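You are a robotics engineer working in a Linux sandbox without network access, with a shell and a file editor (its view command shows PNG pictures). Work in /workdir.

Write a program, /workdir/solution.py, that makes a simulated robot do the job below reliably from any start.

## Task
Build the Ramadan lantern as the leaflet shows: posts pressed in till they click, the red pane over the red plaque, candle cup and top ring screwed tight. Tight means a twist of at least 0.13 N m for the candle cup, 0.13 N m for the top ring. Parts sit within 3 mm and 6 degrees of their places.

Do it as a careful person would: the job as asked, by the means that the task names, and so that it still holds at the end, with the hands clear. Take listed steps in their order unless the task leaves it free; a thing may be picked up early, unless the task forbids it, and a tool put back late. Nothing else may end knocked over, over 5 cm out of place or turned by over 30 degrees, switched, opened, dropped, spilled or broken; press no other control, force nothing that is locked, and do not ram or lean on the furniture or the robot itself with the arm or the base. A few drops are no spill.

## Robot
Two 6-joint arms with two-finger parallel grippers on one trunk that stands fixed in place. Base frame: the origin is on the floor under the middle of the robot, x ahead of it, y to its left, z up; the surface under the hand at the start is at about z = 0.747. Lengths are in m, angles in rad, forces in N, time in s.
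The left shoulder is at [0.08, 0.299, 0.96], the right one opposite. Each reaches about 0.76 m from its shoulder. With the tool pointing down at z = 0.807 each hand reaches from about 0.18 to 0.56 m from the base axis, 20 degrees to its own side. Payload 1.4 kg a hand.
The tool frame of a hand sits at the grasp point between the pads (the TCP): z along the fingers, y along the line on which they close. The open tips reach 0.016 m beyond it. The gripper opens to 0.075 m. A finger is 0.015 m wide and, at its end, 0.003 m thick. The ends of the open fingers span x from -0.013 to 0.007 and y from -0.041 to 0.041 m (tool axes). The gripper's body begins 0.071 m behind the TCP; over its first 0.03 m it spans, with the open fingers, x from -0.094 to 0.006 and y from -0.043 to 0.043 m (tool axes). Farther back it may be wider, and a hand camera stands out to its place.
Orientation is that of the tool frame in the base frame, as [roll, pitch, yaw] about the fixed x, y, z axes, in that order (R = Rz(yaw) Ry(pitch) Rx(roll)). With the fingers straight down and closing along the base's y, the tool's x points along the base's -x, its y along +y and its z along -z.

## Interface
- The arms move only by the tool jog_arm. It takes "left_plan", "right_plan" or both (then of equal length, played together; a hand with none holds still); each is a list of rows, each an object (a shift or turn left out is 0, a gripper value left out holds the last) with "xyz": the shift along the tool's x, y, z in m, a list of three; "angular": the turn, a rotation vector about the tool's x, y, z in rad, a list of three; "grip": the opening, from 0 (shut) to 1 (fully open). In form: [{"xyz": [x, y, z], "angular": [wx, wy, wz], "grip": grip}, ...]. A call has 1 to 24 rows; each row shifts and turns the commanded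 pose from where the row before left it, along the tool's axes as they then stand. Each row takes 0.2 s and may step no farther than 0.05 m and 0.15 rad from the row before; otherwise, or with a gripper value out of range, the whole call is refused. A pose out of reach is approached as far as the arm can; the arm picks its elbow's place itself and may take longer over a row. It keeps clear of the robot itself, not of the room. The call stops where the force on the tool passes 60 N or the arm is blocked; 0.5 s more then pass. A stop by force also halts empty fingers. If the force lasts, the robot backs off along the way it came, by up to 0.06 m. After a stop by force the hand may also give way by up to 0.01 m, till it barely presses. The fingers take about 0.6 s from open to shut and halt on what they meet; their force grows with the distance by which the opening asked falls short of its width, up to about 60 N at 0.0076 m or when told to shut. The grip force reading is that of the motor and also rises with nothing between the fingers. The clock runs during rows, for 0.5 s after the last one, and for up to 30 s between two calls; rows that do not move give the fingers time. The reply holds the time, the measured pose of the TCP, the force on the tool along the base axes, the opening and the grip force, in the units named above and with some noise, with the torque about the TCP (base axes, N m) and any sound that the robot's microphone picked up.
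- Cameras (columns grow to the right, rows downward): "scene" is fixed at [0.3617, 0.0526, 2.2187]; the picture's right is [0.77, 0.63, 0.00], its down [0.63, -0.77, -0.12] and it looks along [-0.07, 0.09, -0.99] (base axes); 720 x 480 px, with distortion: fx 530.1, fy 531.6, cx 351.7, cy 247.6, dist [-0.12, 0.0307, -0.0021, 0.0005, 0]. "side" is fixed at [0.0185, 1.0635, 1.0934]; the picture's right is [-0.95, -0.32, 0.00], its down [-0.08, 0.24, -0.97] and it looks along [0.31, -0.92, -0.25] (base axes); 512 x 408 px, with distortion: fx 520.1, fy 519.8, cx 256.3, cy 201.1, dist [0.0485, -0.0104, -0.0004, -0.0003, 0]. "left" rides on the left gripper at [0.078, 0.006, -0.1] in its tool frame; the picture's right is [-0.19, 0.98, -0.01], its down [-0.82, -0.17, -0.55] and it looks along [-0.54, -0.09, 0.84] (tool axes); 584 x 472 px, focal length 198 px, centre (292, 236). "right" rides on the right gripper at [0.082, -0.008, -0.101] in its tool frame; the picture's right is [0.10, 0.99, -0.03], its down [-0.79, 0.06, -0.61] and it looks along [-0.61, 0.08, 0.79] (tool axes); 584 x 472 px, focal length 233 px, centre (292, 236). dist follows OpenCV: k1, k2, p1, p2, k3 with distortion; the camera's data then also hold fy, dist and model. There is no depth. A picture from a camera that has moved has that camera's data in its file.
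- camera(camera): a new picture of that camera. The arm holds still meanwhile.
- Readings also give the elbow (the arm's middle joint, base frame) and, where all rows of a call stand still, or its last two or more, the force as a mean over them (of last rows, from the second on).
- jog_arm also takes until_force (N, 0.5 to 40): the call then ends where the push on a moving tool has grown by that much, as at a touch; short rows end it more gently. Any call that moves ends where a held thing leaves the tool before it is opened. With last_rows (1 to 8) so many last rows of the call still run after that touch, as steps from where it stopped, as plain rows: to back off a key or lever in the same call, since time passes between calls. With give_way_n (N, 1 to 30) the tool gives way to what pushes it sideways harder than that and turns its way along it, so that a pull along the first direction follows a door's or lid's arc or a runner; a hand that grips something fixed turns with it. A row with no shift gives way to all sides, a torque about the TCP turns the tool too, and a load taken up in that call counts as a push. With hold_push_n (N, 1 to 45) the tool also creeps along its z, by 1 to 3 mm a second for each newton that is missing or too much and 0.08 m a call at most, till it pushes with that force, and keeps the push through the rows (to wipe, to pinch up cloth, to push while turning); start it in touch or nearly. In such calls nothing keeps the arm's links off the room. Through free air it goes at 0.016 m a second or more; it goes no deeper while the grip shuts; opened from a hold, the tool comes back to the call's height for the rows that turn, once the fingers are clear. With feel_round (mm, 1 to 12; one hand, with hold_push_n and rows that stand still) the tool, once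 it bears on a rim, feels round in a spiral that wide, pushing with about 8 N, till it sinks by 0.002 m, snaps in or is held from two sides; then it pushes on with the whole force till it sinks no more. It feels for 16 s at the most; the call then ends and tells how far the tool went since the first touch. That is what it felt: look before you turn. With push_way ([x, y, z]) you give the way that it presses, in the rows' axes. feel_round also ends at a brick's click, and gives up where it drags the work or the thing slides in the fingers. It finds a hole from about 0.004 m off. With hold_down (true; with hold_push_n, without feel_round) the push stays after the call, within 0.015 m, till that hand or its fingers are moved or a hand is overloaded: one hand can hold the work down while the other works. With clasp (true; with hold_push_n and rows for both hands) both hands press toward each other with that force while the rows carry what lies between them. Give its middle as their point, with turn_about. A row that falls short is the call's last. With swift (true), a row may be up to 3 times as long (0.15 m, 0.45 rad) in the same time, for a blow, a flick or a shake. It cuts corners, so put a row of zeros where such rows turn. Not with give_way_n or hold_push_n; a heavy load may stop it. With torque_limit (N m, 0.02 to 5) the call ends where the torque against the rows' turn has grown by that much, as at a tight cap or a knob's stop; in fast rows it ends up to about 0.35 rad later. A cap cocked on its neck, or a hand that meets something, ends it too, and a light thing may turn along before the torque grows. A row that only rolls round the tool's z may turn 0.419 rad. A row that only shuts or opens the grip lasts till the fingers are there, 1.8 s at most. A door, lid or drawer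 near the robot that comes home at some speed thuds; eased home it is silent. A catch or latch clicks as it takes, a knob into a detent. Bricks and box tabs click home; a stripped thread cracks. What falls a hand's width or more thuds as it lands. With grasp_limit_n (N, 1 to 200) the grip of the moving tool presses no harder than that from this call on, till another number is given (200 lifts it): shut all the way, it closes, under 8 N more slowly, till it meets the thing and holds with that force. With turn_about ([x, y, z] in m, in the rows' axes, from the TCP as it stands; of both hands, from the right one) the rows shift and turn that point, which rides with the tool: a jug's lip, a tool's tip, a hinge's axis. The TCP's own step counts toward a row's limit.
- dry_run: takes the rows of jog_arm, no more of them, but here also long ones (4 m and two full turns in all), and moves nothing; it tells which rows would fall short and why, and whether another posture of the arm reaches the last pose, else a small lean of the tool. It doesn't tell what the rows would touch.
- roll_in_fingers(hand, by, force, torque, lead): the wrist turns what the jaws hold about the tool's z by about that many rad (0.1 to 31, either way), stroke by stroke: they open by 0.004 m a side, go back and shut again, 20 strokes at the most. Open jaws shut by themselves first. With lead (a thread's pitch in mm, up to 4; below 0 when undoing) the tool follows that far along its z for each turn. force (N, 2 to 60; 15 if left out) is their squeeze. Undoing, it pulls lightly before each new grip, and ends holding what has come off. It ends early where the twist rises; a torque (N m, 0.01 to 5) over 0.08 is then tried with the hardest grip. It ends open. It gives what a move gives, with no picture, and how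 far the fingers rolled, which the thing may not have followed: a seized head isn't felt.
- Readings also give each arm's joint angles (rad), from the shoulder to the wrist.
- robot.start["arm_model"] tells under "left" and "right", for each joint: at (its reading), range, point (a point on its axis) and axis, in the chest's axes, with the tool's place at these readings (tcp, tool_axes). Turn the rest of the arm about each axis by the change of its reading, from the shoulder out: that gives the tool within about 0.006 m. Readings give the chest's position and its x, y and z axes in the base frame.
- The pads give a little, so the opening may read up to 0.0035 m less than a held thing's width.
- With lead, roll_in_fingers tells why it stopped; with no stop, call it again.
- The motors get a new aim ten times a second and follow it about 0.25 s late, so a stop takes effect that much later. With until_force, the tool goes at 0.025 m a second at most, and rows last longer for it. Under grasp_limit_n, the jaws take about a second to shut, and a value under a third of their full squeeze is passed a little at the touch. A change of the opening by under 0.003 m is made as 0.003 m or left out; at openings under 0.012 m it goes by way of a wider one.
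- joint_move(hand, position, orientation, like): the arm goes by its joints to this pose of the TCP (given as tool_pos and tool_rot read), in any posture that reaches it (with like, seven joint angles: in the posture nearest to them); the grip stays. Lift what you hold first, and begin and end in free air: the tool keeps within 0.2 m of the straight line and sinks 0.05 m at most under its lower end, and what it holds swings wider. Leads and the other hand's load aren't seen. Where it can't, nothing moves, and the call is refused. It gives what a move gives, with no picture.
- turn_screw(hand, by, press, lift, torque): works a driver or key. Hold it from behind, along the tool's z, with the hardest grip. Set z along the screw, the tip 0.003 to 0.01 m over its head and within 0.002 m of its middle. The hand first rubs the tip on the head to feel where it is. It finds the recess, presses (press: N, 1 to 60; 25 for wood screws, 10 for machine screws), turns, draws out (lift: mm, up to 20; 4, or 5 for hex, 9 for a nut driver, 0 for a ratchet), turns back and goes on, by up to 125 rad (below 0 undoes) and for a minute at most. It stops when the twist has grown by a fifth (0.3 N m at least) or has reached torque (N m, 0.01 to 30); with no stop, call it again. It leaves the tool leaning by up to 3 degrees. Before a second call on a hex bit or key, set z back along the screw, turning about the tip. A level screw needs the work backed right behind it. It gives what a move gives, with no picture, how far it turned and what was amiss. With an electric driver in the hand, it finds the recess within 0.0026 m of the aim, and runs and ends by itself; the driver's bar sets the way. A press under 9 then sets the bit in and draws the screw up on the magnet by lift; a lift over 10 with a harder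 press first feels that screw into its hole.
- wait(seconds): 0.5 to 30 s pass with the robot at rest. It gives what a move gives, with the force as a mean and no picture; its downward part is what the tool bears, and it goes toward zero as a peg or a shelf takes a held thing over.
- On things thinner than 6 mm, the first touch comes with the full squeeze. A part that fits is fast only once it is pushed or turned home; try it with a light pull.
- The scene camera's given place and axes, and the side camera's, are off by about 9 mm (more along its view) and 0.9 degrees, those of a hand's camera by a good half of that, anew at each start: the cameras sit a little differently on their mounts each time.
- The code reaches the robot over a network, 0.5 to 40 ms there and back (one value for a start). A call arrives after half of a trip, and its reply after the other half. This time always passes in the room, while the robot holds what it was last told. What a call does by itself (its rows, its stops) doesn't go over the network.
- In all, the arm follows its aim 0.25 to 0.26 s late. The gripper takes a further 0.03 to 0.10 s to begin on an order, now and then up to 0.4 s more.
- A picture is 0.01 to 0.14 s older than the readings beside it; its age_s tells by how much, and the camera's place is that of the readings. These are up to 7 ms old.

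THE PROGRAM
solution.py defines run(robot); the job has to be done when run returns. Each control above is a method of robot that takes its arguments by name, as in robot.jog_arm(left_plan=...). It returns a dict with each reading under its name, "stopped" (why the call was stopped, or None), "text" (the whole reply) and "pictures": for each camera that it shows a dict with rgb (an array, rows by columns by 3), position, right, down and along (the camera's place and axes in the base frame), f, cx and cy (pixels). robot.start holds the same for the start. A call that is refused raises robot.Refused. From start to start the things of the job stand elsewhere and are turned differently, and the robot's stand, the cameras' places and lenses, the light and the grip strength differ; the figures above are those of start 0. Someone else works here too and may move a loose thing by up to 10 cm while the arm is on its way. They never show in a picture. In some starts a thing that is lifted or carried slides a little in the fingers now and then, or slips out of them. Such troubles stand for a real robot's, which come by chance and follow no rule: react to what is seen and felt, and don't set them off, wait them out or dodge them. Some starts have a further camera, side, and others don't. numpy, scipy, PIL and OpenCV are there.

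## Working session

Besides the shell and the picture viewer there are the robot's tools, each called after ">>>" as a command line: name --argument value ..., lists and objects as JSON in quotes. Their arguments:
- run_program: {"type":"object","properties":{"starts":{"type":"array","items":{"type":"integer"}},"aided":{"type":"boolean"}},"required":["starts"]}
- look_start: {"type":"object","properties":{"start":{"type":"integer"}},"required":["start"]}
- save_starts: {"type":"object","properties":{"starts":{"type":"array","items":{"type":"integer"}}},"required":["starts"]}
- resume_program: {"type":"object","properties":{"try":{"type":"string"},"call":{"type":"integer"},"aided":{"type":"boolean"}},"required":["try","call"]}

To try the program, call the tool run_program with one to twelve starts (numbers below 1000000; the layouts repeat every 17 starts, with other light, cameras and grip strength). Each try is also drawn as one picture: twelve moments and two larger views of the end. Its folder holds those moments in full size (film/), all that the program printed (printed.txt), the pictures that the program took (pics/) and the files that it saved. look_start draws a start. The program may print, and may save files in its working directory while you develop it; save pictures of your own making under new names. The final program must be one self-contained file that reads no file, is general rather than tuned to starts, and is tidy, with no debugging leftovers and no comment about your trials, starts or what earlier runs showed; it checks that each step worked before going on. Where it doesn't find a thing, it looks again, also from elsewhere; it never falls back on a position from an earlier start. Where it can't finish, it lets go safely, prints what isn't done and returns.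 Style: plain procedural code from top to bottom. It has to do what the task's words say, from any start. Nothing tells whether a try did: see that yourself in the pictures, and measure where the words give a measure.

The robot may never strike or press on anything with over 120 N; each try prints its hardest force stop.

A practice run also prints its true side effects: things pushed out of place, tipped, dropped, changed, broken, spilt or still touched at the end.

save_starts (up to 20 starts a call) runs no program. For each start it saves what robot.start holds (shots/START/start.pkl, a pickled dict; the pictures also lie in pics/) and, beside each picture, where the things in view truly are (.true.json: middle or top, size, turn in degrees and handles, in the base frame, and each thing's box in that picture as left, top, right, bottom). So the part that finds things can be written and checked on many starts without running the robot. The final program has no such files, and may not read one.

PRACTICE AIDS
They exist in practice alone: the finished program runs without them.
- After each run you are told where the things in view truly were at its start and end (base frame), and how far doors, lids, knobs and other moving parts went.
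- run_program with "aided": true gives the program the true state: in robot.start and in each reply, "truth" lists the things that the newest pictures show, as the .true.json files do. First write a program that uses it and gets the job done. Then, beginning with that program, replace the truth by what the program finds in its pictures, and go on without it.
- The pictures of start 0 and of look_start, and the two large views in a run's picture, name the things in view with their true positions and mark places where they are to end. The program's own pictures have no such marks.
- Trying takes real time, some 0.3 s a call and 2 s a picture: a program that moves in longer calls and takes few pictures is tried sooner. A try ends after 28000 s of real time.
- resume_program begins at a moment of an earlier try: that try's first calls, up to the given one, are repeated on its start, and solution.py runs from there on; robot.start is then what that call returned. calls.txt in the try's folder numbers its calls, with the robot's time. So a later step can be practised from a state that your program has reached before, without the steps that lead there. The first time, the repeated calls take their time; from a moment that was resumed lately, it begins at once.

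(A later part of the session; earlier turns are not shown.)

```bash
cd /workdir; cat src/e_finding.py
```

```text
# ---------------------------------------------------------------- finding things by colour and shape

CELL = 0.003
PANE_COLOURS = ('red', 'green', 'blue', 'yellow')
POSTS = ('post 1', 'post 2', 'post 3', 'post 4')
LAYERS = np.arange(27) * 2 * CELL
# How each kind can rest on a level top; all but the ring are laid out upright.
RESTS = {kind: [np.eye(3), rx(QUARTER)] for kind in ('post', 'pane', 'candle')}
RESTS.update(plinth=[np.eye(3)], roof=[np.eye(3), rx(2.18)], cup=[np.eye(3), rx(1.1), rx(QUARTER), rx(np.pi)],
             ring=[rx(1.81), rx(1.45) @ rz(0.6), rx(1.45) @ rz(-0.6), np.eye(3)])


def learn_greys(views):
    """Each camera's colour cast, from its own grey fingers."""
    for hand in HANDS:
        own = [view for view in views if view['hand'] == hand]
        fingers = cv2.erode(1 - beside_gripper(own[0], 1), np.ones((25, 25), np.uint8)) > 0
        grey = np.median([np.median(view['rgb'][fingers], axis=0) / np.median(view['rgb'][fingers]) for view in own], 0)
        ARM[hand]['grey'] = (grey / grey.mean()).astype(np.float32)


def likeness(view, colour, rgb):
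    """How much some pixels of a view look like a colour, from 0 to 1."""
    r, g, b = np.log(rgb / ARM[view['hand']]['grey'] + 6).transpose(2, 0, 1)
    if colour == 'red':
        value = np.minimum(r - g - 0.45, 2.5 * (r - g) - (r - b)) / 0.5
    elif colour == 'green':
        value = (g - np.maximum(r, b + 0.1)) / 0.3
    elif colour == 'blue':
        value = (b - g - 0.3) / 0.4
    elif colour == 'white':
        value = np.exp(np.minimum(r, b)) / 200
    elif colour == 'warm':
        value = (r - b) / 0.25
    else:
        value = np.minimum(r - b - 0.45, 4 * (0.66 * (r - b) - r + g)) / 0.9
    return np.clip(value, 0, 1)


def seen_on(plane, size, cell, view, picture):
    """A picture as it falls on a plane; rows run along the plane's x, columns along its y."""
    P = (inv(view['T']) @ plane)[:3]
    H = np.array([[view['f'], 0, CENTRE[0]], [0, view['f'], CENTRE[1]], [0, 0, 1]]) @ (P[:, [1, 0, 3]] * [cell, cell, 1])
    flat = cv2.warpPerspective(picture, H, (size[1], size[0]), flags=cv2.INTER_LINEAR | cv2.WARP_INVERSE_MAP)
    flat[H[2, 0] * np.arange(size[1]) + H[2, 1] * np.arange(size[0])[:, None] + H[2, 2] < 0.02] = 0
    return flat


def trust_in(view, level):
    """How much each pixel counts: the hand not at all; on a level plane the near ones most, the leaflet not."""
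    weight = beside_gripper(view, 4).astype(np.float32)
    if level:
        eye, way = view['T'][:3, 3], rays(view, np.indices((59, 73))[::-1].reshape(2, -1).T * 8 + 3.5)
        nearness = np.exp(-0.7 * (norm(way[:, :2]) / np.maximum(-way[:, 2], 0.01)) ** 2)
        nearness[hidden(eye + 2 * way, eye, np.vstack([solids_of([THINGS['leaflet']]), view['hands']]))] = 0
        weight *= cv2.resize(nearness.reshape(59, 73).astype(np.float32), SIZE)
    return weight


def below(view, plane, size, cell):
    """The first and last cells of the part of a grid that lies near a view."""
    return np.clip((apply(inv(plane), view['T'][:3, 3])[:2] + [[-0.5], [0.5]]) / cell, 0, size).astype(int)


def mosaic(views, picture_of, planes, size, cell=CELL):
    """The mean of the views' pictures on some planes."""
    total = np.zeros((len(planes), *size, np.atleast_3d(picture_of(views[0])).shape[2] + 1), np.float32)
    for view in views:
        low, high = below(view, planes[0], size, cell)
        if np.all(high > low):
            weight = trust_in(view, planes[0][2, 2] > 0.9)
            weighted = np.dstack([np.atleast_3d(picture_of(view)) * weight[..., None], weight]).astype(np.float32)
            for plane, part in zip(planes, total[:, low[0]:high[0], low[1]:high[1]]):
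                part += seen_on(plane @ shift(*low * cell, 0), high - low, cell, view, weighted)
    return total[..., :-1] / (total[..., -1:] + 0.02)


def bench():
    """The strip of the table in front of the leaflet, as a patch: its corner's pose and its size in cells."""
    corner = THINGS['leaflet']['T'] @ shift(-0.6, -0.42, 0)
    return raised(corner, WORLD['table'] - corner[2, 3]), np.array([400, 170])


def patch_around(point, reach):
    return shift(point[0] - reach, point[1] - reach, WORLD['table']), np.full(2, int(2 * reach / CELL))


def colour_volume(views, colour, patch, heights):
    planes = [raised(patch[0], height) for height in heights]
    return mosaic(views, lambda view: np.sqrt(likeness(view, colour, view['rgb'])), planes, patch[1])[..., 0]


def level_edges(views, patch, height):
    """The level edges at a height, as complex numbers: twice the angle of the edge's normal, and as their
    length how well the views agree on it."""
    plane, size = patch[0] @ shift(-CELL / 4, -CELL / 4, height), patch[1]
    total, count = np.zeros(2 * size, np.complex64), np.full(2 * size, 0.3, np.float32)
    for view in views:
        low, high = below(view, plane, 2 * size, CELL / 2)
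        if np.all(high > low + 2):
            flat, weight = (seen_on(plane @ shift(*low * CELL / 2, 0), high - low, CELL / 2, view, picture)
                            for picture in (np.sqrt(view['rgb'] + np.float32(4)), np.sqrt(trust_in(view, True))))
            twice = sum(np.moveaxis((cv2.Sobel(flat, -1, 0, 1) + 1j * cv2.Sobel(flat, -1, 1, 0)) ** 2, 2, 0))
            weight = cv2.erode(weight, np.ones((5, 5), np.uint8))
            total[low[0]:high[0], low[1]:high[1]] += weight * twice / (np.abs(twice) + 4)
            count[low[0]:high[0], low[1]:high[1]] += weight
    return (total / count).reshape(size[0], 2, size[1], 2).mean((1, 3))


def resting(kind, R):
    """The pose of a part that is turned by R and rests on a level top, with its middle over the origin."""
    thing = {'kind': kind, 'T': pose(R)}
    return pose(R, [*-middle(thing)[:2], -skin(thing)[:, 2].min()])


def best_cells(values, count):
    return np.column_stack(np.unravel_index(np.argsort(-values.ravel())[:count], values.shape))


def look_up(grid, cells, offsets):
    strides = np.array(grid.strides) // grid.itemsize
    return grid.ravel().take((cells @ strides[-2:])[:, None] + offsets.round().astype(int) @ strides, mode='clip')


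def best_places(kind, patch, cells, poses, scores):
    """The poses that score best, each at a place of its own that no known thing takes up."""
    taken, left, places = solids_of(THINGS.values()), np.max(scores, axis=0), []
    while left.max() > 0 and len(places) < 4:
        i = left.argmax()
        thing = {'kind': kind, 'T': patch[0] @ shift(*cells[i] * CELL, 0) @ poses[np.argmax([row[i] for row in scores])]}
        left[norm(cells - cells[i]) * CELL < 0.018] = 0
        if (distance([middle(thing) + 0.01 * UP], taken)[0] > 0.008 and (distance(skin(thing), taken) < -0.002).mean() < 0.04
                and distance([middle(thing)], WORLD['furniture'])[0] > -0.004):
            places.append(thing['T'])
    return places


def places_by_body(kind, rests, patch, volume):
    """Where a part would be full of its colour and the space round it not."""
    poses, scores, cells, root = [], [], None, np.sqrt(volume)
    for R in rests:
        rest = {'kind': kind, 'T': resting(kind, R)}
        cloud = np.random.default_rng(0).uniform(skin(rest).min(0) - 0.02, skin(rest).max(0) + 0.02, (30000, 3))
        cloud = cloud[cloud[:, 2] > 0.12 * skin(rest)[:, 2].max()]
        gap = distance(cloud, solids_of([rest]))
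        inside, around = cloud[(gap < 0) & (gap > -0.008)][:90], cloud[(gap > 0.006) & (gap < 0.016)][:130]
        if cells is None:
            layer = volume[int((inside[:, 2].mean() + 0.009) / (2 * CELL))]
            width = 2 * int(np.ptp(inside[:, :2], axis=0).min() / CELL / 2) + 1
            cells = best_cells(cv2.blur(layer, (width, width)) - cv2.blur(layer, (2 * width + 5, 2 * width + 5)), 4000)
        turns = np.arange(24) * np.pi / 12 if R[2, 2] < 0.9 else np.arange(9 if SYMMETRY[kind] else 1) * np.pi / 18
        for T in [pose(rz(turn), height * UP) for turn in turns for height in (0, BOARD * WORLD['mm'])]:
            fill, halo = (look_up(root, cells, apply(T, p)[:, [2, 0, 1]] / CELL / [2, 1, 1]) for p in (inside, around))
            scores.append(fill.mean(1) - np.square(np.square(halo)).mean(1) ** 0.25)
            poses.append(T @ rest['T'])
    return best_places(kind, patch, cells, poses, scores)


def places_by_rim(kind, patch, edges_at, tint_at):
    """Where level edges and the colour at them look like a standing pane's or candle's top, or the ring's loop."""
    mm = WORLD['mm']
    if kind == 'ring':
        marks, heights = np.vstack([hoop(LOOP + k * WIRE, 0) for k in (-1, 0, 1)]), np.array([7, 13, 19]) * mm
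        hanging = pose(rx(QUARTER)) @ shift(0, 0, -LOOP_MIDDLE * mm)
    else:
        marks = edge([-PANE_HALF, 0, 0], [PANE_HALF, 0, 0], 3) if kind == 'pane' else hoop(11, 0)
        heights = np.add([0, BOARD], PANE_TOP if kind == 'pane' else CANDLE_TOP) * mm
        hanging = shift(0, 0, -heights[0])
    width, inward, power = {'pane': (3, 0.7, 1), 'candle': (9, 0.7, 3), 'ring': (13, 1, 1)}[kind]
    layers, poses, scores = [(height, edges_at(height), tint_at(height - 3 * mm)) for height in heights], [], []
    cells = best_cells(sum(cv2.blur(np.abs(edges) * tint ** 2, (width, width)) for _, edges, tint in layers), 5000)
    for height, edges, tint in layers:
        for turn in np.arange(48 if kind == 'pane' else 1) * np.pi / 48:
            offsets, along = (marks[:, :3] @ rz(turn).T)[:, :2] * mm / CELL, marks[:, 3:] @ rz(turn).T
            met = (-look_up(edges, cells, offsets) * (along[:, 0] - 1j * along[:, 1]) ** 2).real.mean(1)
            scores.append(met * look_up(tint, cells, inward * offsets).mean(1) ** power)
            poses.append(pose(rz(turn), height * UP) @ hanging)
    return best_places(kind, patch, cells, poses, scores)


def colour_of(name):
    return {'candle': 'white'}.get(name, name if name in PANE_COLOURS else 'brass')


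def kind_of(name):
    return 'pane' if name in PANE_COLOURS else name.split()[0]


def contrast(thing, views):
    """How much more of its colour a thing shows than what is seen just beside it, up to 0.3."""
    own, sums = solids_of([thing]), np.zeros((2, 2))
    for view in views:
        eye, pixels = view['T'][:3, 3], project(view, skin(thing))
        low, high = np.clip([pixels.min(0) - 6, pixels.max(0) + 6], 0, SIZE - 1)
        pixels = np.random.default_rng(0).uniform(low, high, (400, 2))
        near, far = (eye + rays(view, pixels) * (norm(middle(thing) - eye) + more) for more in (0, 0.15))
        free = ~hidden(near, eye, in_the_way(view, all_but(thing)))
        looks = likeness(view, colour_of(thing['name']), sample(view['rgb'], pixels[None], cv2.INTER_LINEAR))[0]
        beside = hidden(far, eye, own, -6 * MM) & ~hidden(far, eye, own, -1.5 * MM)
        sums += [(looks[free & part].sum(), (free & part).sum()) for part in (hidden(far, eye, own), beside)]
    return min(np.subtract(*sums[:, 0] / (sums[:, 1] + 5)), 0.3)


def gleam(view):
    """How much brassier or brighter each pixel is than its surroundings."""
    looks = np.dstack([255 * likeness(view, 'brass', view['rgb']), view['rgb']]).astype(np.uint8)
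    more = looks.astype(np.float32) - cv2.medianBlur(looks, 61)
    shine = cv2.morphologyEx(np.maximum(more[..., 1], 0), cv2.MORPH_TOPHAT, np.ones((7, 7), np.uint8))
    return cv2.GaussianBlur(np.clip(np.maximum(more[..., 0] / 255, shine / 80), 0, 0.6), (0, 0), 1.0)


def likeliest_rings(thing, views):
    """By random trial, the poses near a rough one in which the ring covers the most brass and the least else."""
    rng, mm, T = np.random.default_rng(0), WORLD['mm'], thing['T']
    balls = np.vstack([circle(LOOP, 0, 20) @ rx(QUARTER) + LOOP_MIDDLE * UP, *(circle(8, z, 8) for z in (2.8, 9))]) * mm
    maps = [gleam(view) - 0.15 for view in views]
    poses = np.array([about(pivot, rz(k * np.pi / 10)) @ T for pivot in (apply(T, LOOP_MIDDLE * mm * UP), middle(thing)) for k in range(20)])
    for spread in 0.82 ** np.arange(12):
        moves = np.tile(np.eye(4), (800, 1, 1))
        moves[:, :3, :3] = Rotation.from_rotvec(rng.normal(0, spread, (800, 3)) * [0.15, 0.15, 0.4]).as_matrix()
        moves[:, :3, 3] = rng.normal(0, 0.003 * spread, (800, 3)) + 0.02 * (UP - moves[:, :3, 2])
        poses, worth = poses[np.arange(800) % 40] @ moves, 0
        cloud = balls @ poses[:, :3, :3].transpose(0, 2, 1) + poses[:, None, :3, 3]
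        for view, looks in zip(views, maps):
            pixels = project(view, cloud)
            flat = (pixels @ [1, 1j] * norm(view['T'][:3, 3] - T[:3, 3]) / view['f']).astype(np.complex64)
            crowding = np.maximum(1 - np.abs(flat[:, None] - flat[:, :, None]) / 0.007, 0).sum(1)
            worth += (sample(looks, pixels, cv2.INTER_LINEAR) / crowding).sum(1)
        poses = poses[np.argsort(-worth)[:40]]
    return poses[::6]


def likely_poses(thing):
    """A rough pose and those that it is easily mistaken for."""
    T, kind = thing['T'], thing['kind']
    if T[2, 2] < 0.9:
        return [about(middle(thing), rz(turn)) @ T @ shift(0, 0, z * MM) for turn in (0, np.pi) for z in (0, -6, 6)]
    levels = [T] + [raised(T, WORLD['table'] + height - T[2, 3]) for height in (0, BOARD * MM)]
    moves = [shift(x * MM, 0, 0) for x in (0, -7, 7)] if kind == 'pane' else [pose(rz(k * np.pi / 8)) for k in range(4)]
    return [level @ move for level in levels for move in moves] if kind in ('post', 'pane') else [T]


def settle(thing, views):
    """Fits a thing that is known only roughly; returns how well its edges and its colour bear the result out."""
    views, kind = best_views(thing, views, 8), thing['kind']
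    if kind == 'ring':
        starts, spread, reaches = likeliest_rings(thing, views[:5]), (1.5, 1.5, 1.5, 6, 6, 6), (2.5, 2)
    else:
        lean = 5 if kind == 'roof' or thing['T'][2, 2] < 0.9 else 0.3
        starts, spread = likely_poses(thing), (5, 5, 3, lean, lean, 12)
        reaches = (8, 6, 4, 3, 2) if kind in ('plinth', 'roof') else (4, 3, 2)
    fit_from(starts, [thing], views[:5], spread, reaches)
    return fit([thing], views, spread, (2, 2, 1.5))[0] + contrast(thing, views)


def search(name, views, places):
    """Tries a part at some places in turn, and notes the one where it fits best."""
    best = (0.58, None)
    for tries, T in enumerate(places):
        thing = {'name': name, 'kind': kind_of(name), 'T': T}
        score = settle(thing, views)
        note('   try', name, middle(thing) * 1000, score, contrast(thing, best_views(thing, views, 8)), level=2)  # DEV
        best = max(best, (score, thing), key=lambda pair: pair[0])
        if best[0] > 0.8 - 0.03 * tries:
            break
    if best[1]:
        THINGS[name] = best[1]
        best[1]['score'] = best[0]  # DEV


def find_parts(names, views, patch, fallen=False):
    """Looks for some parts on a patch of the table; returns the names of those that it misses."""
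    volume = cache(lambda colour: colour_volume(views, colour, patch, LAYERS) ** 3)
    edges_at = cache(lambda height: level_edges(views, patch, height))
    for name in names:
        THINGS.pop(name, None)
        kind, colour, places = kind_of(name), colour_of(name), []
        rests = [[R] for R in RESTS[kind]] if fallen else [RESTS[kind][:3 if kind == 'ring' else 1]]
        if colour == 'brass' or fallen:
            places += [places_by_body(kind, some, patch, volume(colour)) for some in rests]
        if kind in ('pane', 'candle', 'ring'):
            places.append(places_by_rim(kind, patch, edges_at, lambda height: colour_volume(views, colour, patch, [height])[0]))
        search(name, views, [T for row in zip_longest(*places) for T in row if T is not None])
    return [name for name in names if name not in THINGS]


def find_leaflet(views, points):
    """Finds the leaning plane that holds most features, and the page from how they spread in it."""
    points, best = points[(points[:, 2] > WORLD['table'] - 0.04) & (norm(points[:, :2]) < 1.1)], (0, None, None)
    for turn in np.radians(np.arange(-170, -10, 0.5)):
        R = rz(turn) @ rx(QUARTER - PAGE_LEAN)
        depth = points @ R[:, 2]
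        close = np.exp(-((depth - depth[:, None]) / 0.004) ** 2)
        if close.sum(1).max() > best[0]:
            best = (close.sum(1).max(), R, points[close[close.sum(1).argmax()] > 0.3])
    _, R, printed = best
    printed = printed[np.all(np.abs((printed - np.median(printed, 0)) @ R) < [0.3, 0.22, 1], axis=1)]
    normal = np.linalg.svd(printed - printed.mean(0))[2][2]
    R = rotmat(np.cross(R[:, 2], normal) * np.sign(R[:, 2] @ normal)) @ R
    low, high = np.percentile(printed @ R, [2, 98], axis=0)
    page = pose(R, R @ ((low + high) / 2 - [0, PAGE_HEIGHT * MM / 2, 0]))
    leaflet = THINGS['leaflet'] = {'name': 'leaflet', 'kind': 'leaflet', 'T': page @ pose(rx(PAGE_LEAN - QUARTER))}
    views = best_views(leaflet, views, 10)
    for step, reaches in ((0.015, (8, 5, 3)), (0.006, (5, 4, 3, 2))):
        starts = [shift(*R @ [x, y, 0]) @ leaflet['T'] for x, y in product((-step, 0, step), repeat=2)]
        fit_from(starts, [leaflet], views[:6], (10, 10, 1, 0.2, 0.2, 2), reaches, page)
    return fit([leaflet], views, (4, 4, 2, 0.5, 0.5, 1), frame=page)[0] > 0.4


def read_leaflet(views):
    """The panes' colours in the order back, left, right, front, from the leaflet's fifth and sixth picture."""
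    leaflet = THINGS['leaflet']
    page, views = leaflet['T'] @ pose(rx(QUARTER - PAGE_LEAN)), best_views(leaflet, views, 6)
    patches = [page @ shift(x * MM, y * MM, 0) for x, y in ((165, 208), (141, 204), (-154, 66), (-90, 225))]
    colours = np.median(mosaic(views, lambda view: view['rgb'], patches, np.array([12, 18]), MM), axis=(1, 2))
    r, g, b = np.log((colours[:3] + 6) / (colours[3] + 6)).T
    looks = {'green': g - (r + b) / 2, 'blue': b - g, 'yellow': r - (g + b) / 2}
    note('leaflet', looks, level=2)  # DEV
    return (*max(permutations(looks), key=lambda order: sum(looks[c][i] for i, c in enumerate(order))), 'red')


def level_on(thing, views):
    """Turns the frame so that a thing stands level in it, and takes the table's height from its foot."""
    motion = about(thing['T'][:3, 3], rotmat(np.cross(thing['T'][:3, 2], UP)))
    for holder, key in [(arm, 'base') for arm in ARM.values()] + [(other, 'T') for other in THINGS.values()]:
        holder[key] = motion @ holder[key]
    place_views(views)
    WORLD['table'] = thing['T'][2, 3]


def find_plinth(views):
    """Finds the plinth, trying several sizes, and takes the size of all parts from it."""
    tried = []
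    for scale in (0.94, 0.98, 1.02):
        make_shapes(scale)
        if not find_parts(['plinth'], views, bench()):
            plinth = THINGS['plinth']
            for _ in range(3):
                score, growth = fit([plinth], best_views(plinth, views, 16), (4, 4, 4, 0.3, 0.3, 3), growth=0.03)
                make_shapes(WORLD['mm'] / MM * (1 + growth))
            tried.append((score, WORLD['mm'] / MM, plinth))
    if tried:
        note('plinth', [(round(a, 2), round(b, 3)) for a, b, _ in tried], level=2)  # DEV
        _, scale, THINGS['plinth'] = max(tried, key=lambda row: row[0])
        THINGS['plinth']['score'] = _  # DEV
        make_shapes(scale)
    return bool(tried)


def find_blocks(views, height, size, slack, count):
    """Finds the level rectangles of about a size that stand on the bench, such as the boards; returns their solids."""
    corner, cells = bench()[0] @ shift(-0.18, -0.03, 0), bench()[1] + [120, 40]
    edges, found, blocks = level_edges(views, (corner, cells), height), [], []
    half, leeway = (np.array(size) / 2 / CELL).round().astype(int), int(slack / CELL)
    for turn in np.radians(np.arange(-30, 30.1, 0.75)):
        T = about(np.r_[cells / 2, 0], rz(turn))
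        along = cv2.warpAffine((edges * np.exp(-2j * turn)).real, T[[1, 0]][:, [1, 0, 3]], cells[::-1],
                               flags=cv2.INTER_LINEAR | cv2.WARP_INVERSE_MAP)
        lines = [cv2.blur(along, (2 * half[1] - 9, 1)), cv2.blur(-along, (1, 2 * half[0] - 9))]
        near = [np.sqrt(np.maximum(maximum_filter1d(lines[k], 2 * leeway + 1, k), 0)) for k in (0, 1)]
        score = sum(np.roll(near[k], side * half[k], k) for k in (0, 1) for side in (-1, 1)) / 4
        for cell in best_cells(score * (score == maximum_filter1d(score.max(1), 150)[:, None]), count):
            steps = [cell[k] + side * half[k] + np.arange(-leeway, leeway + 1) for k in (0, 1) for side in (-1, 1)]
            cuts = [lines[0][:, cell[1]]] * 2 + [lines[1][cell[0]]] * 2
            sides = [step[cut.take(step, mode='clip').argmax()] for step, cut in zip(steps, cuts)]
            found.append((score[tuple(cell)], apply(corner, apply(T, block(*sides, -9, height / CELL)) * CELL)))
    for score, corners in sorted(found, key=lambda pair: -pair[0]):
        if score > 0.48 and len(blocks) < count and all(norm(corners.mean(0) - b.mean(0)) > 0.3 for b in blocks):
            note('block', score, corners.mean(0), level=2)  # DEV
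            blocks.append(corners)
    return blocks


def turn_to_plaque(views):
    """Turns the plinth's frame so that the red plaque lies on its -y side; tells whether one side is clearly red."""
    plinth, mm, reds = THINGS['plinth'], WORLD['mm'], []
    for k in range(4):
        spots = apply(plinth['T'] @ pose(rz(k * QUARTER)), np.linspace([-18, -66, 14], [18, -66, 14], 9) * mm)
        seen = [likeness(view, 'red', sample(view['rgb'], project(view, spots)[None])).mean() for view in views
                if share_seen(view, spots, THINGS.values()) > 0.8]
        reds.append(sum(seen) / (len(seen) + 1))
    move_to(WORLD['built'], plinth['T'] @ pose(rz(np.argmax(reds) * QUARTER)))
    note('plaque', np.array(reds))  # DEV
    return max(reds) > 0.1 + 1.5 * sorted(reds)[2]
```

```bash
cd /workdir; cat src/f_planning.py; cat src/g_motion.py
```

```text
# ---------------------------------------------------------------- keeping clear

TRUNK = np.array([faces_of(block(-0.3, 0.16, -0.44, 0.44, 0.6, 0.86)), faces_of(block(-0.1, 0, -0.04, 0.04, 0.8, 1.6))]
                 + [faces_of(np.vstack([circle(0.055, -0.1), circle(0.055, 0.09)]) + FOOT[hand]) for hand in HANDS])
BALL = unit(np.vstack([np.eye(3), -np.eye(3), block(-1, 1, -1, 1, -1, 1)]))
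LINK_RADIUS = 0.042
ARM_MARGIN = np.repeat([0.008, 0.025], [9, 10])[:, None, None] * [0, 0, 0, 1]
OPEN = 0.075
TUCKED = [np.array([0, -0.1, 1.45, 1.3, 0, 0]), np.array([0, -0.6, 1.7, 1.2, 0, 0]), np.array([0, 0.1, 1.0, 1.1, 0, 0])]
PARKED = {'left': TUCKED[0] + [0.9, 0, 0, 0, 0, 0], 'right': TUCKED[0] - [0.7, 0, 0, 0, 0, 0]}


def links(hand, q):
    """Points along an arm, from its shoulder to its wrist."""
    places = apply(ARM[hand]['base'], FOOT[hand] + skeleton(q + ARM[hand]['offset'])[0])
    return np.vstack([np.linspace(places[1], places[2], 5), np.linspace(places[2], places[3], 5)[1:], places[4]])


def arm_solids(hand, q, width):
    balls = [np.c_[BALL, -BALL @ centre - LINK_RADIUS] for centre in links(hand, q)]
    return np.vstack([placed(gripper(hand, width)['faces'], true_pose(hand, q, ARM[hand])), balls])


def obstacles(things, arms=()):
    """What to keep clear of: the furniture, some things and, with room to spare, some arms' solids."""
    return {'faces': np.vstack([WORLD['furniture'], solids_of(things)] + [faces - ARM_MARGIN for faces in arms]),
            'skin': np.vstack([np.zeros((0, 3))] + [skin(thing) for thing in things])}


def gap_to(room, points, faces):
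    """The gap between a body, given by its skin and its solids, and the obstacles or the table."""
    centre = points.mean(0)
    reach = norm(points - centre).max() + 0.04
    near_faces = room['faces'][(room['faces'] @ np.r_[centre, 1]).max(1) < reach]
    near_skin = room['skin'][norm(room['skin'] - centre) < reach]
    return min(distance(points, near_faces).min(), distance(near_skin, faces).min(initial=0.04),
               points[:, 2].min() - WORLD['table'])


def clearance(hand, q, width, room, load=None, slack=0.0):
    """The smallest gap round an arm and its load. The fingertips count as farther off by the slack."""
    T, shape = true_pose(hand, q, ARM[hand]), gripper(hand, width)
    faces = placed(shape['faces'], T)
    gaps = [gap_to(room, apply(T, shape['fingers']), faces[[0, 2]]) + slack,
            gap_to(room, apply(T, shape['body']), np.delete(faces, [0, 2], 0)),
            distance(links(hand, q)[3:], room['faces']).min() - LINK_RADIUS,
            distance(apply(forward(hand, q), np.vstack(shape['solids'])), TRUNK).min()]
    if load:
        carried = {'kind': load['kind'], 'T': T @ load['hold']}
        gaps.append(gap_to(room, skin(carried), solids_of([carried])))
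    return min(gaps)


def effort(hand, a, b):
    """About how far the hand travels between two postures, its turn counted in."""
    return norm((b - a) * [0.45, 0.45, 0.4, 0.3, 0.25, 0.15])


def route(hand, start, goal, width, room, load, detours=150):
    """Postures that lead from one to another with nothing in the way, or None."""
    gap = cache(lambda *q: clearance(hand, np.array(q), width, room, load))

    def clear(a, b):
        for q in np.linspace(a, b, int(effort(hand, a, b) / 0.02) + 2):
            wanted = min(0.028, *(gap(*end) - 0.002 + 0.1 * effort(hand, q, end) for end in (start, goal)))
            if gap(*q) < wanted:
                return False
        return True

    def lifted(q, tucked, share):
        return q + share * (tucked - q) * [0, 1, 1, 1, 1, 0]

    rng, shares = np.random.default_rng(0), (0, 0.25, 0.55, 1)
    ways = [[start, lifted(start, tucked, a), lifted(goal, tucked, b), goal]
            for tucked in TUCKED for a in shares for b in shares]
    ways.sort(key=lambda way: sum(effort(hand, a, b) for a, b in zip(way, way[1:])))
    for _ in range(detours):
        tucked = TUCKED[rng.integers(len(TUCKED))]
        asides = [np.clip(lifted(q, tucked, rng.uniform(0, 0.6)) + rng.normal(0, 0.2, 6), Q_LOW + 0.1, Q_HIGH - 0.1)
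                  for q in (start, goal)]
        ways.append([start, asides[0], lifted(asides[0], tucked, 1), lifted(asides[1], tucked, 1), asides[1], goal])
    return next((way[1:] for way in ways if all(b[2] > FOREARM_BEND + 0.2 and clear(a, b) for a, b in zip(way, way[1:]))), None)


# ---------------------------------------------------------------- choosing grasps and viewpoints

# Per kind, in mm: the heights at which the pads may take it, the handiest first, each with its width there.
GRIPS = {'cup': [(23, 32), (6, 18)],
         'candle': [(35, 22), (49, 22), (25, 22), (12, 22)],
         'post': [(90, 16), (106, 16), (65, 16), (35, 16)],
         'pane': [(87, 3), (100, 3), (60, 3), (30, 3), (7, 3)],
         'roof': [(61, 42)],
         'ring': [(6, 22), (LOOP_MIDDLE, 2 * WIRE)]}
DEPTH = {'cup': STUD, 'candle': CUP_TOP - CUP_FLOOR, 'post': PEG, 'pane': PANE_TOP + 1, 'roof': SKIRT, 'ring': STUD}
SCREWED, LONG = ('cup', 'ring'), ('candle', 'post', 'pane')
PAD, APPROACH, STROKE_OPENING, FIRST_TURN = 0.009, 0.035, 0.052, 0.4
HAND_OVER = 3.0   # what it costs to pass a part to the other hand
TILTS = np.radians([15, 0, 25, 35, -15, -30, 45, 52, 60, 67, 75, -45, -60, -70, -80, 82, 90, -90, 104])


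def grasp(point, heading, tilt):
    """The tool's pose with the middle of its pads at a point."""
    return pose(pointing(heading, tilt), point) @ shift(0, 0, -PAD)


def grasps(thing, batch):
    """Ways to take a thing: the tool's pose in the thing's frame as the jaws come, and the thing's pose in the shut
    jaws. After the first batch they may lie off a flat thing's middle, stand askew to it, open less or lie lower."""
    kind, mm = thing['kind'], WORLD['mm']
    if batch:
        ways = np.random.default_rng(batch).uniform([0, -1.5, -10, -1.2, 0.008, -len(GRIPS[kind])],
                                                    [2 * np.pi, 2.4, 30, 1.2, 0.015, len(GRIPS[kind])], (4000, 6))
        ways[:, 3] -= np.clip(ways[:, 3], -0.4, 0.4)
        ways = np.maximum(ways, [0, -9, 0, -9, 0, 0])
    else:
        count = SYMMETRY[kind] if kind in ('post', 'pane') else 24
        ways = product(bearing(thing['T'][2]) + np.arange(count) * 2 * np.pi / count, TILTS, [0], [0],
                       [0.012 if kind == 'pane' else 0.016], range(1 + (kind in LONG)))
    for heading, tilt, back, skew, spare, site in ways:
        height, width = GRIPS[kind][int(site)]
        shallow = (back / 6 * (width > 10) + 2 * (thing['T'][2, 2] < 0.7)) * MM
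        back, skew = (0, 0) if width > 10 else (back, 0.6 * skew) if kind == 'pane' else (LOOP - 3, skew)
        if width < 10 or kind == 'post':
            heading -= wrap(heading, 2 * np.pi / SYMMETRY[kind])
        point = rz(heading) @ [-back * np.sign(tilt), 0, height + min(0.15 * back, 2)] * mm
        G = grasp(point, heading, tilt) @ shift(0, 0, -min(shallow, 0.005))
        yield {'cost': 0.5 * (tilt - 0.25) ** 2 + 3 * abs(skew) + 0.01 * back + 60 * (0.016 - spare + shallow) + 0.7 * int(site),
               'at': about(point, rz(skew)) @ G, 'hold': inv(G), 'width': width * mm,
               'opening': width * mm + spare + 0.025 * abs(skew)}


def fits(kind, hand, option):
    """Whether the hand touches a part with its pads alone."""
    shape, held = gripper(hand, option['width'] + 0.004), {'kind': kind, 'T': option['hold']}
    return (distance(shape['skin'], solids_of([held])).min() > 0 and distance(skin(held), shape['faces']).min() > 0
            and distance(skin(held), shape['faces'][4:]).min() > 0.005)


def strain(q):
    """How near a posture is to the joints' limits and to a straight elbow."""
    return np.square(np.maximum(1 - np.r_[q - Q_LOW, Q_HIGH - q, (q[2] - FOREARM_BEND - 0.2) / 2] / 0.25, 0)).sum()


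def cost_of(hand, T, heights, width=None, room=None, slack=0.004, least=0.006):
    """What it costs to hold the tool at some heights over a pose: endless where it can't, more where it is tight."""
    postures = []
    for height in heights:
        postures.append(joints_for(hand, raised(T, height)))
        if postures[-1] is None:
            return np.inf
    gap = min(clearance(hand, q, width, room, slack=slack) for q in postures) if room else 1
    return np.inf if gap < least else max(map(strain, postures)) + np.interp(gap / MM, [0, 6, 9, 12, 18], [12, 2, 1.1, 0.5, 0])


def pick_options(thing, batches=8):
    """The grasps that can be reached from above with about level jaws, cheapest first. Those that have missed cost more."""
    room, slack, options = obstacles(all_but(thing)), 0.004 if thing['T'][2, 2] > 0.7 else 0.01, []
    for batch in range(batches):
        if any(option['cost'] < batch for option in options):
            break
        for option in grasps(thing, batch):
            T = thing['T'] @ option['at']
            for hand in HANDS if abs(T[2, 1]) < 0.2 + 0.05 * batch and T[2, 2] < -0.1 else ():
                cost = cost_of(hand, T, (0, APPROACH), option['opening'], room, slack, 0.002)
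                cost += option['cost'] + 8 * T[2, 1] ** 2
                coming = {'hold': inv(raised(T, 0.015)) @ thing['T'], 'width': option['opening'] - 0.006}
                if cost < np.inf and fits(thing['kind'], hand, option) and fits(thing['kind'], hand, coming):
                    cost += sum(2 * np.exp(-np.square((T - missed) * [2, 2, 2, 120]).sum()) for missed in WORLD['missed'])
                    options.append({**option, 'cost': cost, 'hand': hand})
    return sorted(options, key=lambda option: option['cost'])


def like_turns(kind):
    """In how many ways, turned about its axis, a part is tried in its seat."""
    return SYMMETRY[kind] if kind in ('post', 'pane', 'roof') else 24


def place_option(kind, hand, hold, seats, room=None):
    """The cheapest of a held part's like poses in some seats, the far ones first: cost and pose."""
    count, best = like_turns(kind), (np.inf, None)
    heights, opening = (0, DEPTH[kind] * WORLD['mm'] + 0.02), GRIPS[kind][0][1] * WORLD['mm'] + 0.01
    for T in [seat @ pose(rz(2 * np.pi * k / count)) for seat in seats for k in range(count)]:
        q = joints_for(hand, T @ inv(hold))
        cost = np.inf if q is None else 0.1 * q[5] ** 2 + 0.06 / norm(T[:3, 3] - foot(hand))
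        if cost < np.inf and cost + strain(q) < best[0]:
            turns = (0, -FIRST_TURN) if kind in SCREWED else (0,)
            cost += max(cost_of(hand, T @ pose(rz(turn)) @ inv(hold), heights, opening, room, 0.008) for turn in turns)
            best = min(best, (cost, T), key=lambda pair: pair[0])
    return best


def transfer(kind, options, seats, room=None):
    """The cheapest of some grasps for taking a part and putting it into a seat: cost and grasp."""
    best = (np.inf, None)
    for option in options:
        if option['cost'] + 0.1 < best[0]:
            cost = option['cost'] + min(HAND_OVER, place_option(kind, option['hand'], option['hold'], seats, room)[0])
            best = min(best, (cost, option), key=lambda pair: pair[0])
    return best


def foot(hand):
    return apply(ARM[hand]['base'], FOOT[hand])


def showing_poses(hand, room):
    """Free poses of a tool over the bench that the other hand can get at too, the easiest first."""
    found, rng = [], np.random.default_rng(0)
    for *spot, heading, tilt, roll in rng.uniform([0.3, 0.06, 0.1, -1.3, -0.3, -2], [1.1, 0.3, 0.3, 1.3, 2, 2], (5000, 6)):
        point = apply(bench()[0], spot)
        far = max(norm(point - foot(side)) for side in HANDS)
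        if far < 0.62 and len(found) < 300 and distance([point], room['faces'])[0] > 0.08:
            T = pose(pointing(bearing(point - foot(hand)) + heading, tilt, roll), point)
            cost = max(cost_of(hand, T @ shift(0, 0, -back), (0,), OPEN, room) for back in (0, APPROACH))
            found += [(cost + 2 * far + spot[2], T)] if cost < 0.7 else []
    return [T for _, T in sorted(found, key=lambda pair: pair[0])]


def meetings(kind, giver, held, wanted, poses, room):
    """Those of some grasps with which the other hand can take a held part over, each with a pose for the giver."""
    taker, own = OTHER[giver], placed(gripper(giver, held['width'] + 0.012)['faces'], inv(held['hold']))
    for option in wanted:
        apart = distance(apply(option['at'], gripper(taker, option['opening'])['skin']), own).min() > 0.006
        for T in poses[giver] if apart else ():
            postures = [joints_for(taker, T @ held['hold'] @ option['at'] @ shift(0, 0, -back), 0.12) for back in (0, APPROACH)]
            if all(q is not None for q in postures):
                both = {**room, 'faces': np.vstack([room['faces'], arm_solids(giver, joints_for(giver, T), held['width']) - ARM_MARGIN])}
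                if (min(clearance(taker, q, option['opening'], both) for q in postures) > 0
                        and clearance(giver, joints_for(giver, T), held['width'], room, {**held, 'kind': kind}) > 0.02):
                    yield {**option, 'hand': taker}, T
                    break


def hand_over_option(thing, giver, seats):
    """How the other hand may take a load over: to put it in itself, or else to give it back in a better grasp."""
    kind, taker, room, upright = thing['kind'], OTHER[giver], obstacles(all_but(thing)), {**thing, 'T': np.eye(4)}
    ways = [{**way, 'at': inv(way['hold']), 'opening': way['width'] + 0.02}
            for way in [*grasps(upright, 0), *islice(grasps(upright, 1), 400)]]
    ways = sorted((way for way in ways if fits(kind, taker, way)), key=lambda way: way['cost'])
    poses = {hand: showing_poses(hand, room) for hand in HANDS}
    good = {hand: [way for way in ways[:200] if place_option(kind, hand, way['hold'], seats, room)[0] < 2] for hand in HANDS}
    and_back = (found for found in meetings(kind, giver, thing, ways, poses, room)
                if any(meetings(kind, taker, found[0], good[giver], poses, room)))
    return next(meetings(kind, giver, thing, good[taker], poses, room), None) or next(and_back, None)


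def resting_option(thing, hand, seats=()):
    """The best way to set a load down on free table, so that it can be taken anew for some seats: cost and tool pose."""
    kind, held, room, found = thing['kind'], thing['T'], obstacles(all_but(thing)), [(np.inf, None)]
    ways = np.random.default_rng(0).uniform([0.35, 0.08, 0, 0, 0], [0.85, 0.38, 2 * np.pi, 2 * np.pi, len(RESTS[kind])], (9000, 5))
    for x, y, heading, spin, rest in ways:
        R = rz(heading) @ RESTS[kind][int(rest)] @ rz(spin - wrap(spin, 2 * np.pi / like_turns(kind)))
        thing['T'] = bench()[0] @ shift(x, y, 0) @ resting(kind, R)
        T = raised(thing['T'] @ inv(thing['hold']), 0.003 * (R[2, 2] < 0.7))
        if abs(T[2, 1]) < 0.2 and distance(skin(thing), room['faces']).min() > 0.015:
            cost = cost_of(hand, T, (0, APPROACH), thing['width'] + 0.012, room, 0.01) + 2 * abs(R[2, 0]) * (kind == 'ring')
            if cost < np.inf:
                found.append((cost / 4 + (transfer(kind, pick_options(thing, 1), seats, room)[0] if seats else 0), T))
                if min(cost for cost, _ in found) < 1.5 + len(found) / 30:
                    break
    thing['T'] = held
    return min(found, key=lambda pair: pair[0])


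def stroke_option(hand, point, room=None):
    """The best clockwise stroke about the upright through a point: worth, tilt, first and last heading."""
    best = (0, 0, 0, 0)
    for tilt in (0.25, 0.45, 0, 0.65, 0.85, -0.25):
        first, headings = None, bearing(point - foot(hand)) + np.linspace(1.8, -1.8, 19)
        for heading in headings if best[0] < 3.4 - abs(tilt - 0.25) else ():
            if cost_of(hand, grasp(point, heading, tilt), (0.006,), STROKE_OPENING, room) < 2:
                first = heading if first is None else first
                best = max(best, (first - heading - abs(tilt - 0.25), tilt, first, heading))
            else:
                first = None
    return best


def seat_of(name, number=0):
    """Where a part belongs, in the plinth's frame; a post in the socket with the given number."""
    mm, kind = WORLD['mm'], kind_of(name)
    if kind == 'post':
        return pose(p=square(SOCKET, PLINTH_TOP - PEG)[number] * mm)
    if kind == 'pane':
        return pose(rz((2, 3, 1, 0)[WORLD['panes'].index(name)] * QUARTER)) @ shift(0, -SOCKET * mm, PLINTH_TOP * mm)
    roof = POST_TOP - PEG - SKIRT
    return shift(0, 0, (PLINTH_TOP + {'cup': 0, 'candle': CUP_FLOOR, 'roof': roof, 'ring': roof + DOME_TOP}[kind]) * mm)


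def seats_for(name):
    """The seats that are still free for a part."""
    seats = [seat_of(name, number) for number in range(4 if name in POSTS else 1)]
    taken = [inv(THINGS['plinth']['T']) @ thing['T'] for thing in WORLD['built'] if thing['kind'] == 'post']
    return [seat for seat in seats if all(norm((seat - T)[:3, 3]) > 0.02 for T in taken)]


def building_spot():
    """A free pose for the plinth, turned clockwise from where it is, at which the hands can do all the rest."""
    plinth, spots, best = THINGS['plinth'], [], (np.inf, None)
    room = obstacles(all_but(plinth, THINGS['cup']))
    options = {name: pick_options(THINGS[name]) for name in (*PANE_COLOURS, 'post 1', 'roof', 'candle') if name in THINGS}
    options = {name: found[:8] + found[8::len(found) // 8 + 1] for name, found in options.items() if found}
    for x, y in product(np.arange(-0.3, 0.31, 0.02), np.arange(-0.285, -0.08, 0.02)):
        spot = np.r_[apply(THINGS['leaflet']['T'], [x, y, 0])[:2], plinth['T'][2, 3]]
        way = np.linspace(plinth['T'][:3, 3], spot, 4)[1:, None] + circle(0.094, 0.008, 24) * WORLD['mm'] / MM
        tight = max(0, 0.012 - distance(way.reshape(-1, 3), room['faces']).min())
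        crowded = max(0, 0.16 - distance([spot + 0.08 * UP], room['faces'])[0])
        far = {hand: norm((spot - foot(hand))[:2]) for hand in HANDS}
        stretch = sum(max(0, far[found[0]['hand']] - 0.42) ** 2 for found in options.values())
        cost = 200 * tight + 15 * crowded + 300 * (min(far.values()) - 0.35) ** 2 + 30 * stretch
        spots.append((cost + 3 * norm(spot - plinth['T'][:3, 3]), *spot))
    for cost, *spot in sorted(spots)[:8]:
        loop = spot + seat_of('ring')[:3, 3] + LOOP_MIDDLE * WORLD['mm'] * UP
        cost += (3.6 - max(stroke_option(hand, loop)[0] for hand in HANDS)) ** 2 / 2
        for turn in np.arange(8) * np.pi / 12 if cost < best[0] else ():
            T = pose(rz(-turn) @ plinth['T'][:3, :3], spot)
            costs = [transfer(kind_of(name), found, [T @ seat_of(name)])[0] - found[0]['cost']
                     for name, found in options.items()]
            best = min(best, (cost + 0.1 * turn + sum(costs), T, costs), key=lambda pair: pair[0])
    note('spot', best[0], np.array(best[2]))  # DEV
    return best[1]


def viewpoints(hand, points, others, other_arm, floor):
    """Postures from which a hand's camera sees some points: worth, posture and the direction of its view."""
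    arm, target, room, found = ARM[hand], points.mean(0), obstacles(THINGS.values(), [other_arm]), []
    rng, corners = np.random.default_rng(WORLD['troubles']), np.vstack(gripper(hand, OPEN)['solids'])
    ways = rng.uniform([-1.4, -0.2, -2.2, -0.6, -0.6], [1.4, 1.4, 2.2, 0.6, 0.1], (1200, 5))
    for n, (heading, tilt, roll, *aside) in enumerate(ways):
        R, sight, away = pointing(bearing(target - foot(hand)) + heading, tilt, roll), unit(np.r_[aside, 1]), 0.15
        while away < 0.45 and (n < 240 or sum(worth for worth, *_ in found) < 60):
            T = pose(R, target) @ shift(*-apply(arm['mount'], sight * away))
            q = joints_for(hand, T, 0.1)
            gap = 0 if q is None else min(clearance(hand, q, OPEN, room), apply(T, corners)[:, 2].min() - floor + 0.015)
            if gap > 0.03:
                view = {'hand': hand, 'T': T @ arm['mount'], 'f': arm['f'], 'width': OPEN, 'hands': other_arm}
                found.append((share_seen(view, points, others) ** 2 / away, q, view['T'][:3, :3] @ sight))
                break
            away += 0.06 - 1.5 * gap
    return found


# ---------------------------------------------------------------- moving and looking
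# A step that doesn't work raises RuntimeError, with what was seen or felt.

GIVE = 1 / np.array([400, 400, 400, 20, 20, 15])   # how far a motor falls behind its aim, rad per N m
STILL = {'xyz': [0, 0, 0]}


def require(condition, trouble):
    if not condition:
        raise RuntimeError(trouble)


def reading(hand, name):
    return WORLD['reply'][f'{hand}_{name}']


def read_pose(hand):
    return pose(Rotation.from_euler('xyz', reading(hand, 'tool_rot')).as_matrix(), reading(hand, 'tool_pos'))


def lens_pose(picture):
    u, _, vt = np.linalg.svd(np.column_stack([picture['right'], picture['down'], picture['along']]))
    return pose(u @ vt, picture['position'])


def posture(hand):
    return inverse(hand, read_pose(hand))


def tool(hand):
    return true_pose(hand, posture(hand), ARM[hand])


def jog(hand, rows, **options):
    """Plays some rows, and keeps track of the load: where it is, whether it has clicked home or has been lost."""
    arm = ARM[hand]
    for first in range(0, len(rows), 24):
        reply = WORLD['reply'] = WORLD['robot'].jog_arm(**{hand + '_plan': rows[first:first + 24]}, **options)
        trouble = reply['stopped'] or 'out of reach' in reply['text'] and 'out of reach'
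        for side, load in [(side, ARM[side]['load']) for side in HANDS if ARM[side]['load']]:
            load['T'] = tool(side) @ load['hold'] if side == hand else load['T']
            load['fast'] |= load['kind'] == 'post' and 'snap' in str(reply.get('heard'))
            if reading(side, 'width') < load['width'] / 2:
                ARM[side]['load'], trouble = None, f"the {load['name']} has slipped out"
                load['T'] = raised(load['T'], WORLD['table'] - skin(load)[:, 2].min())
        if trouble:
            arm.update(aim=posture(hand), goal=tool(hand), lag=np.zeros(6))
            raise RuntimeError(trouble)


def drive(hand, aims, still=0, **options):
    """Leads the motors' aims through some postures."""
    poses = [forward(hand, ARM[hand]['aim'])]
    for a, b in zip([ARM[hand]['aim'], *aims], aims):
        coarse = np.array([forward(hand, q) for q in np.linspace(a, b, 7)])
        steps = np.linalg.inv(coarse[:-1]) @ coarse[1:]
        count = int(6 * max(norm(steps[:, :3, 3]).max() / 0.042, norm(rotvec(steps[:, :3, :3])).max() / 0.13)) + 1
        poses += [forward(hand, q) for q in np.linspace(a, b, count + 1)[1:]]
    steps = [inv(A) @ B for A, B in zip(poses, poses[1:])]
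    ARM[hand]['aim'] = aims[-1]
    jog(hand, [{'xyz': D[:3, 3].tolist(), 'angular': rotvec(D[:3, :3]).tolist()} for D in steps] + [STILL] * still, **options)


def set_jaws(hand, opening, force=200):
    jog(hand, [{'grip': min(float(opening) / OPEN, 1.0)}], grasp_limit_n=force)


def pushing(hand, q, force):
    """How far the aims have to lie beyond a posture for the pads to push down with a force."""
    places, axes, R = skeleton(q)
    levers = places[5] - R @ (WRIST - PAD * UP) - places
    return (GIVE + ARM[hand]['flex']) * np.cross(levers, axes)[:, 2] * force


def aims_for(hand, poses, force=0.0):
    postures = [joints_for(hand, T, 0.0) for T in poses]
    require(all(q is not None for q in postures), f"the {hand} hand can't reach that far")
    ARM[hand]['goal'] = poses[-1]
    return [q + ARM[hand]['lag'] + pushing(hand, q, force) for q in postures]


def glide(hand, T, step=0.012, force=0.0, still=0):
    """Moves the tool in a straight line."""
    drive(hand, aims_for(hand, line(ARM[hand]['goal'], T, step), force), still)


def twist(hand, point, angle, force=0.0):
    """Turns the tool clockwise about the upright through a point."""
    turns = np.linspace(0, -angle, int(abs(angle) / 0.125) + 2)[1:]
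    drive(hand, aims_for(hand, [about(point, rz(turn)) @ ARM[hand]['goal'] for turn in turns], force))


def off_goal(hand):
    """How far the foot of the load, or the middle of the pads, is from where it should be."""
    tip = ARM[hand]['load']['hold'][:3, 3] if ARM[hand]['load'] else PAD * UP
    return apply(tool(hand), tip) - apply(ARM[hand]['goal'], tip)


def home_in(hand, T, tolerance=0.4 * MM):
    """Moves the tool in a straight line, then shifts the aims till it really is there."""
    arm = ARM[hand]
    glide(hand, T, 0.008)
    for _ in range(6):
        note('     home', off_goal(hand) * 1000, reading(hand, 'force'), level=2 if norm(reading(hand, 'force')) > 8 or _ == 5 else 3)  # DEV
        if norm(off_goal(hand) * [1, 1, 0.5]) < tolerance:
            break
        require(norm(off_goal(hand)) < 0.003 or norm(reading(hand, 'force')) < 14, f'the {hand} hand has met something')
        arm['lag'] = np.clip(arm['lag'] + 0.75 * (joints_for(hand, T, 0.0) - posture(hand)), -0.02 - GIVE, 0.02 + GIVE)
        glide(hand, T)


def solids_now(hand):
    return arm_solids(hand, posture(hand), reading(hand, 'width'))


def room_for(hand, *left_out):
    return obstacles(all_but(ARM[hand]['load'], *left_out), [solids_now(OTHER[hand])])


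def travel(hand, q, still=1):
    """Takes an arm to a posture, round whatever is in the way."""
    arm = ARM[hand]
    require(q is not None, f"the {hand} hand can't reach that far")
    if effort(hand, posture(hand), q) > 0.015:
        way = route(hand, posture(hand), q, reading(hand, 'width'), room_for(hand), arm['load'])
        require(way, f'no free way for the {hand} arm')
        arm.update(goal=true_pose(hand, q, arm), lag=np.zeros(6), amend=np.eye(4))
        drive(hand, [b for a, b in zip([posture(hand), *way], way) if norm(b - a) > 1e-6], still)


def look(hand):
    arm, picture = ARM[hand], WORLD['robot'].camera(camera=hand)['pictures'][hand]
    view = {'hand': hand, 'q': inverse(hand, lens_pose(picture) @ inv(arm['bracket'])), 'rgb': picture['rgb'],
            'f': arm['f'], 'slack': 0.2, 'width': reading(hand, 'width'),
            'other': (posture(OTHER[hand]), reading(OTHER[hand], 'width'))}
    place_views([view])
    return {**view, 'T': arm['amend'] @ view['T']}


def survey_postures(hand, first):
    """Postures of all sorts, high over the table, that look at the whole bench."""
    postures = []
    for i, heading in enumerate(np.linspace(*{'left': (1.35, -0.85), 'right': (-0.6, 1.0)}[hand], 22), first):
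        far, high, tilt, lean, roll = (0.5 + i * np.array([0.618, 0.414, 0.732, 0.449, 0.16])) % 1
        R = pointing(heading, 0.65 * tilt) @ rx(0.9 * lean - 0.45) @ rz(1.6 * np.sin(2 * np.pi * roll))
        reached = (joints_for(hand, pose(R, FOOT[hand] + rz(heading) @ [reach, 0, 0.09 * high - 0.005]), 0.06)
                   for reach in np.arange(0.26 + 0.08 * far + 0.05 * tilt, 0.2, -0.02))
        postures += [q for q in reached if q is not None][:1]
    return postures


def wake(robot):
    WORLD.update(robot=robot, reply=robot.start, errors=np.zeros(2 * len(ARM_SPREAD)), table=0.75,
                 furniture=TRUNK, built=[], missed=[], troubles=0)
    make_shapes(1.0)
    for hand in HANDS:
        picture = robot.start['pictures'][hand]
        ARM[hand] = {'bracket': inv(read_pose(hand)) @ lens_pose(picture), 'f': picture['f'], 'load': None,
                     'aim': posture(hand), 'goal': read_pose(hand), 'lag': np.zeros(6), 'amend': np.eye(4)}
        ARM[hand].update(arm_from(np.zeros(len(ARM_SPREAD)), hand))


def find_all(views, points):
    """Finds the leaflet, the plinth, the furniture and the parts."""
    THINGS.clear()
    learn_greys(views)
    require(find_leaflet(views, points), 'the leaflet is not to be seen')
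    level_on(THINGS['leaflet'], views)
    WORLD['panes'] = read_leaflet(views)
    require(find_plinth(views), 'the plinth is not to be seen')
    level_on(THINGS['plinth'], views)
    WORLD['built'] = [THINGS['plinth']]
    require(turn_to_plaque(views), 'the red plaque is not to be seen')
    blocks = find_blocks(views, BOARD * WORLD['mm'], np.multiply((250, 280), WORLD['mm']), 0.003, 2)
    blocks += find_blocks(views, 0.085, (0.22, 0.286), 0.016, 1)
    trunk = pose(rz(bearing(foot('left') - foot('right')) - QUARTER), foot('left')) @ shift(*-FOOT['left'])
    WORLD['furniture'] = np.array([*placed(TRUNK, trunk), *map(faces_of, blocks)])
    missing = find_parts(['roof', *POSTS, 'cup', 'ring', *PANE_COLOURS, 'candle'], views, bench())
    find_parts(missing, views, bench())


def survey(views):
    """Looks all over the bench, adding to some views; calibrates the arms from them, and finds what is there."""
    for hand in HANDS:
        drive(hand, [PARKED[hand]])
    for hand, first in product(HANDS, [len(views)]):
        for q in survey_postures(hand, first):
            drive(hand, [q], 2)
            views.append(look(hand))
        drive(hand, [PARKED[hand]])
    keep('survey', views)  # DEV
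    find_all(views, calibrate(views))
    checkpoint('survey')  # DEV
```

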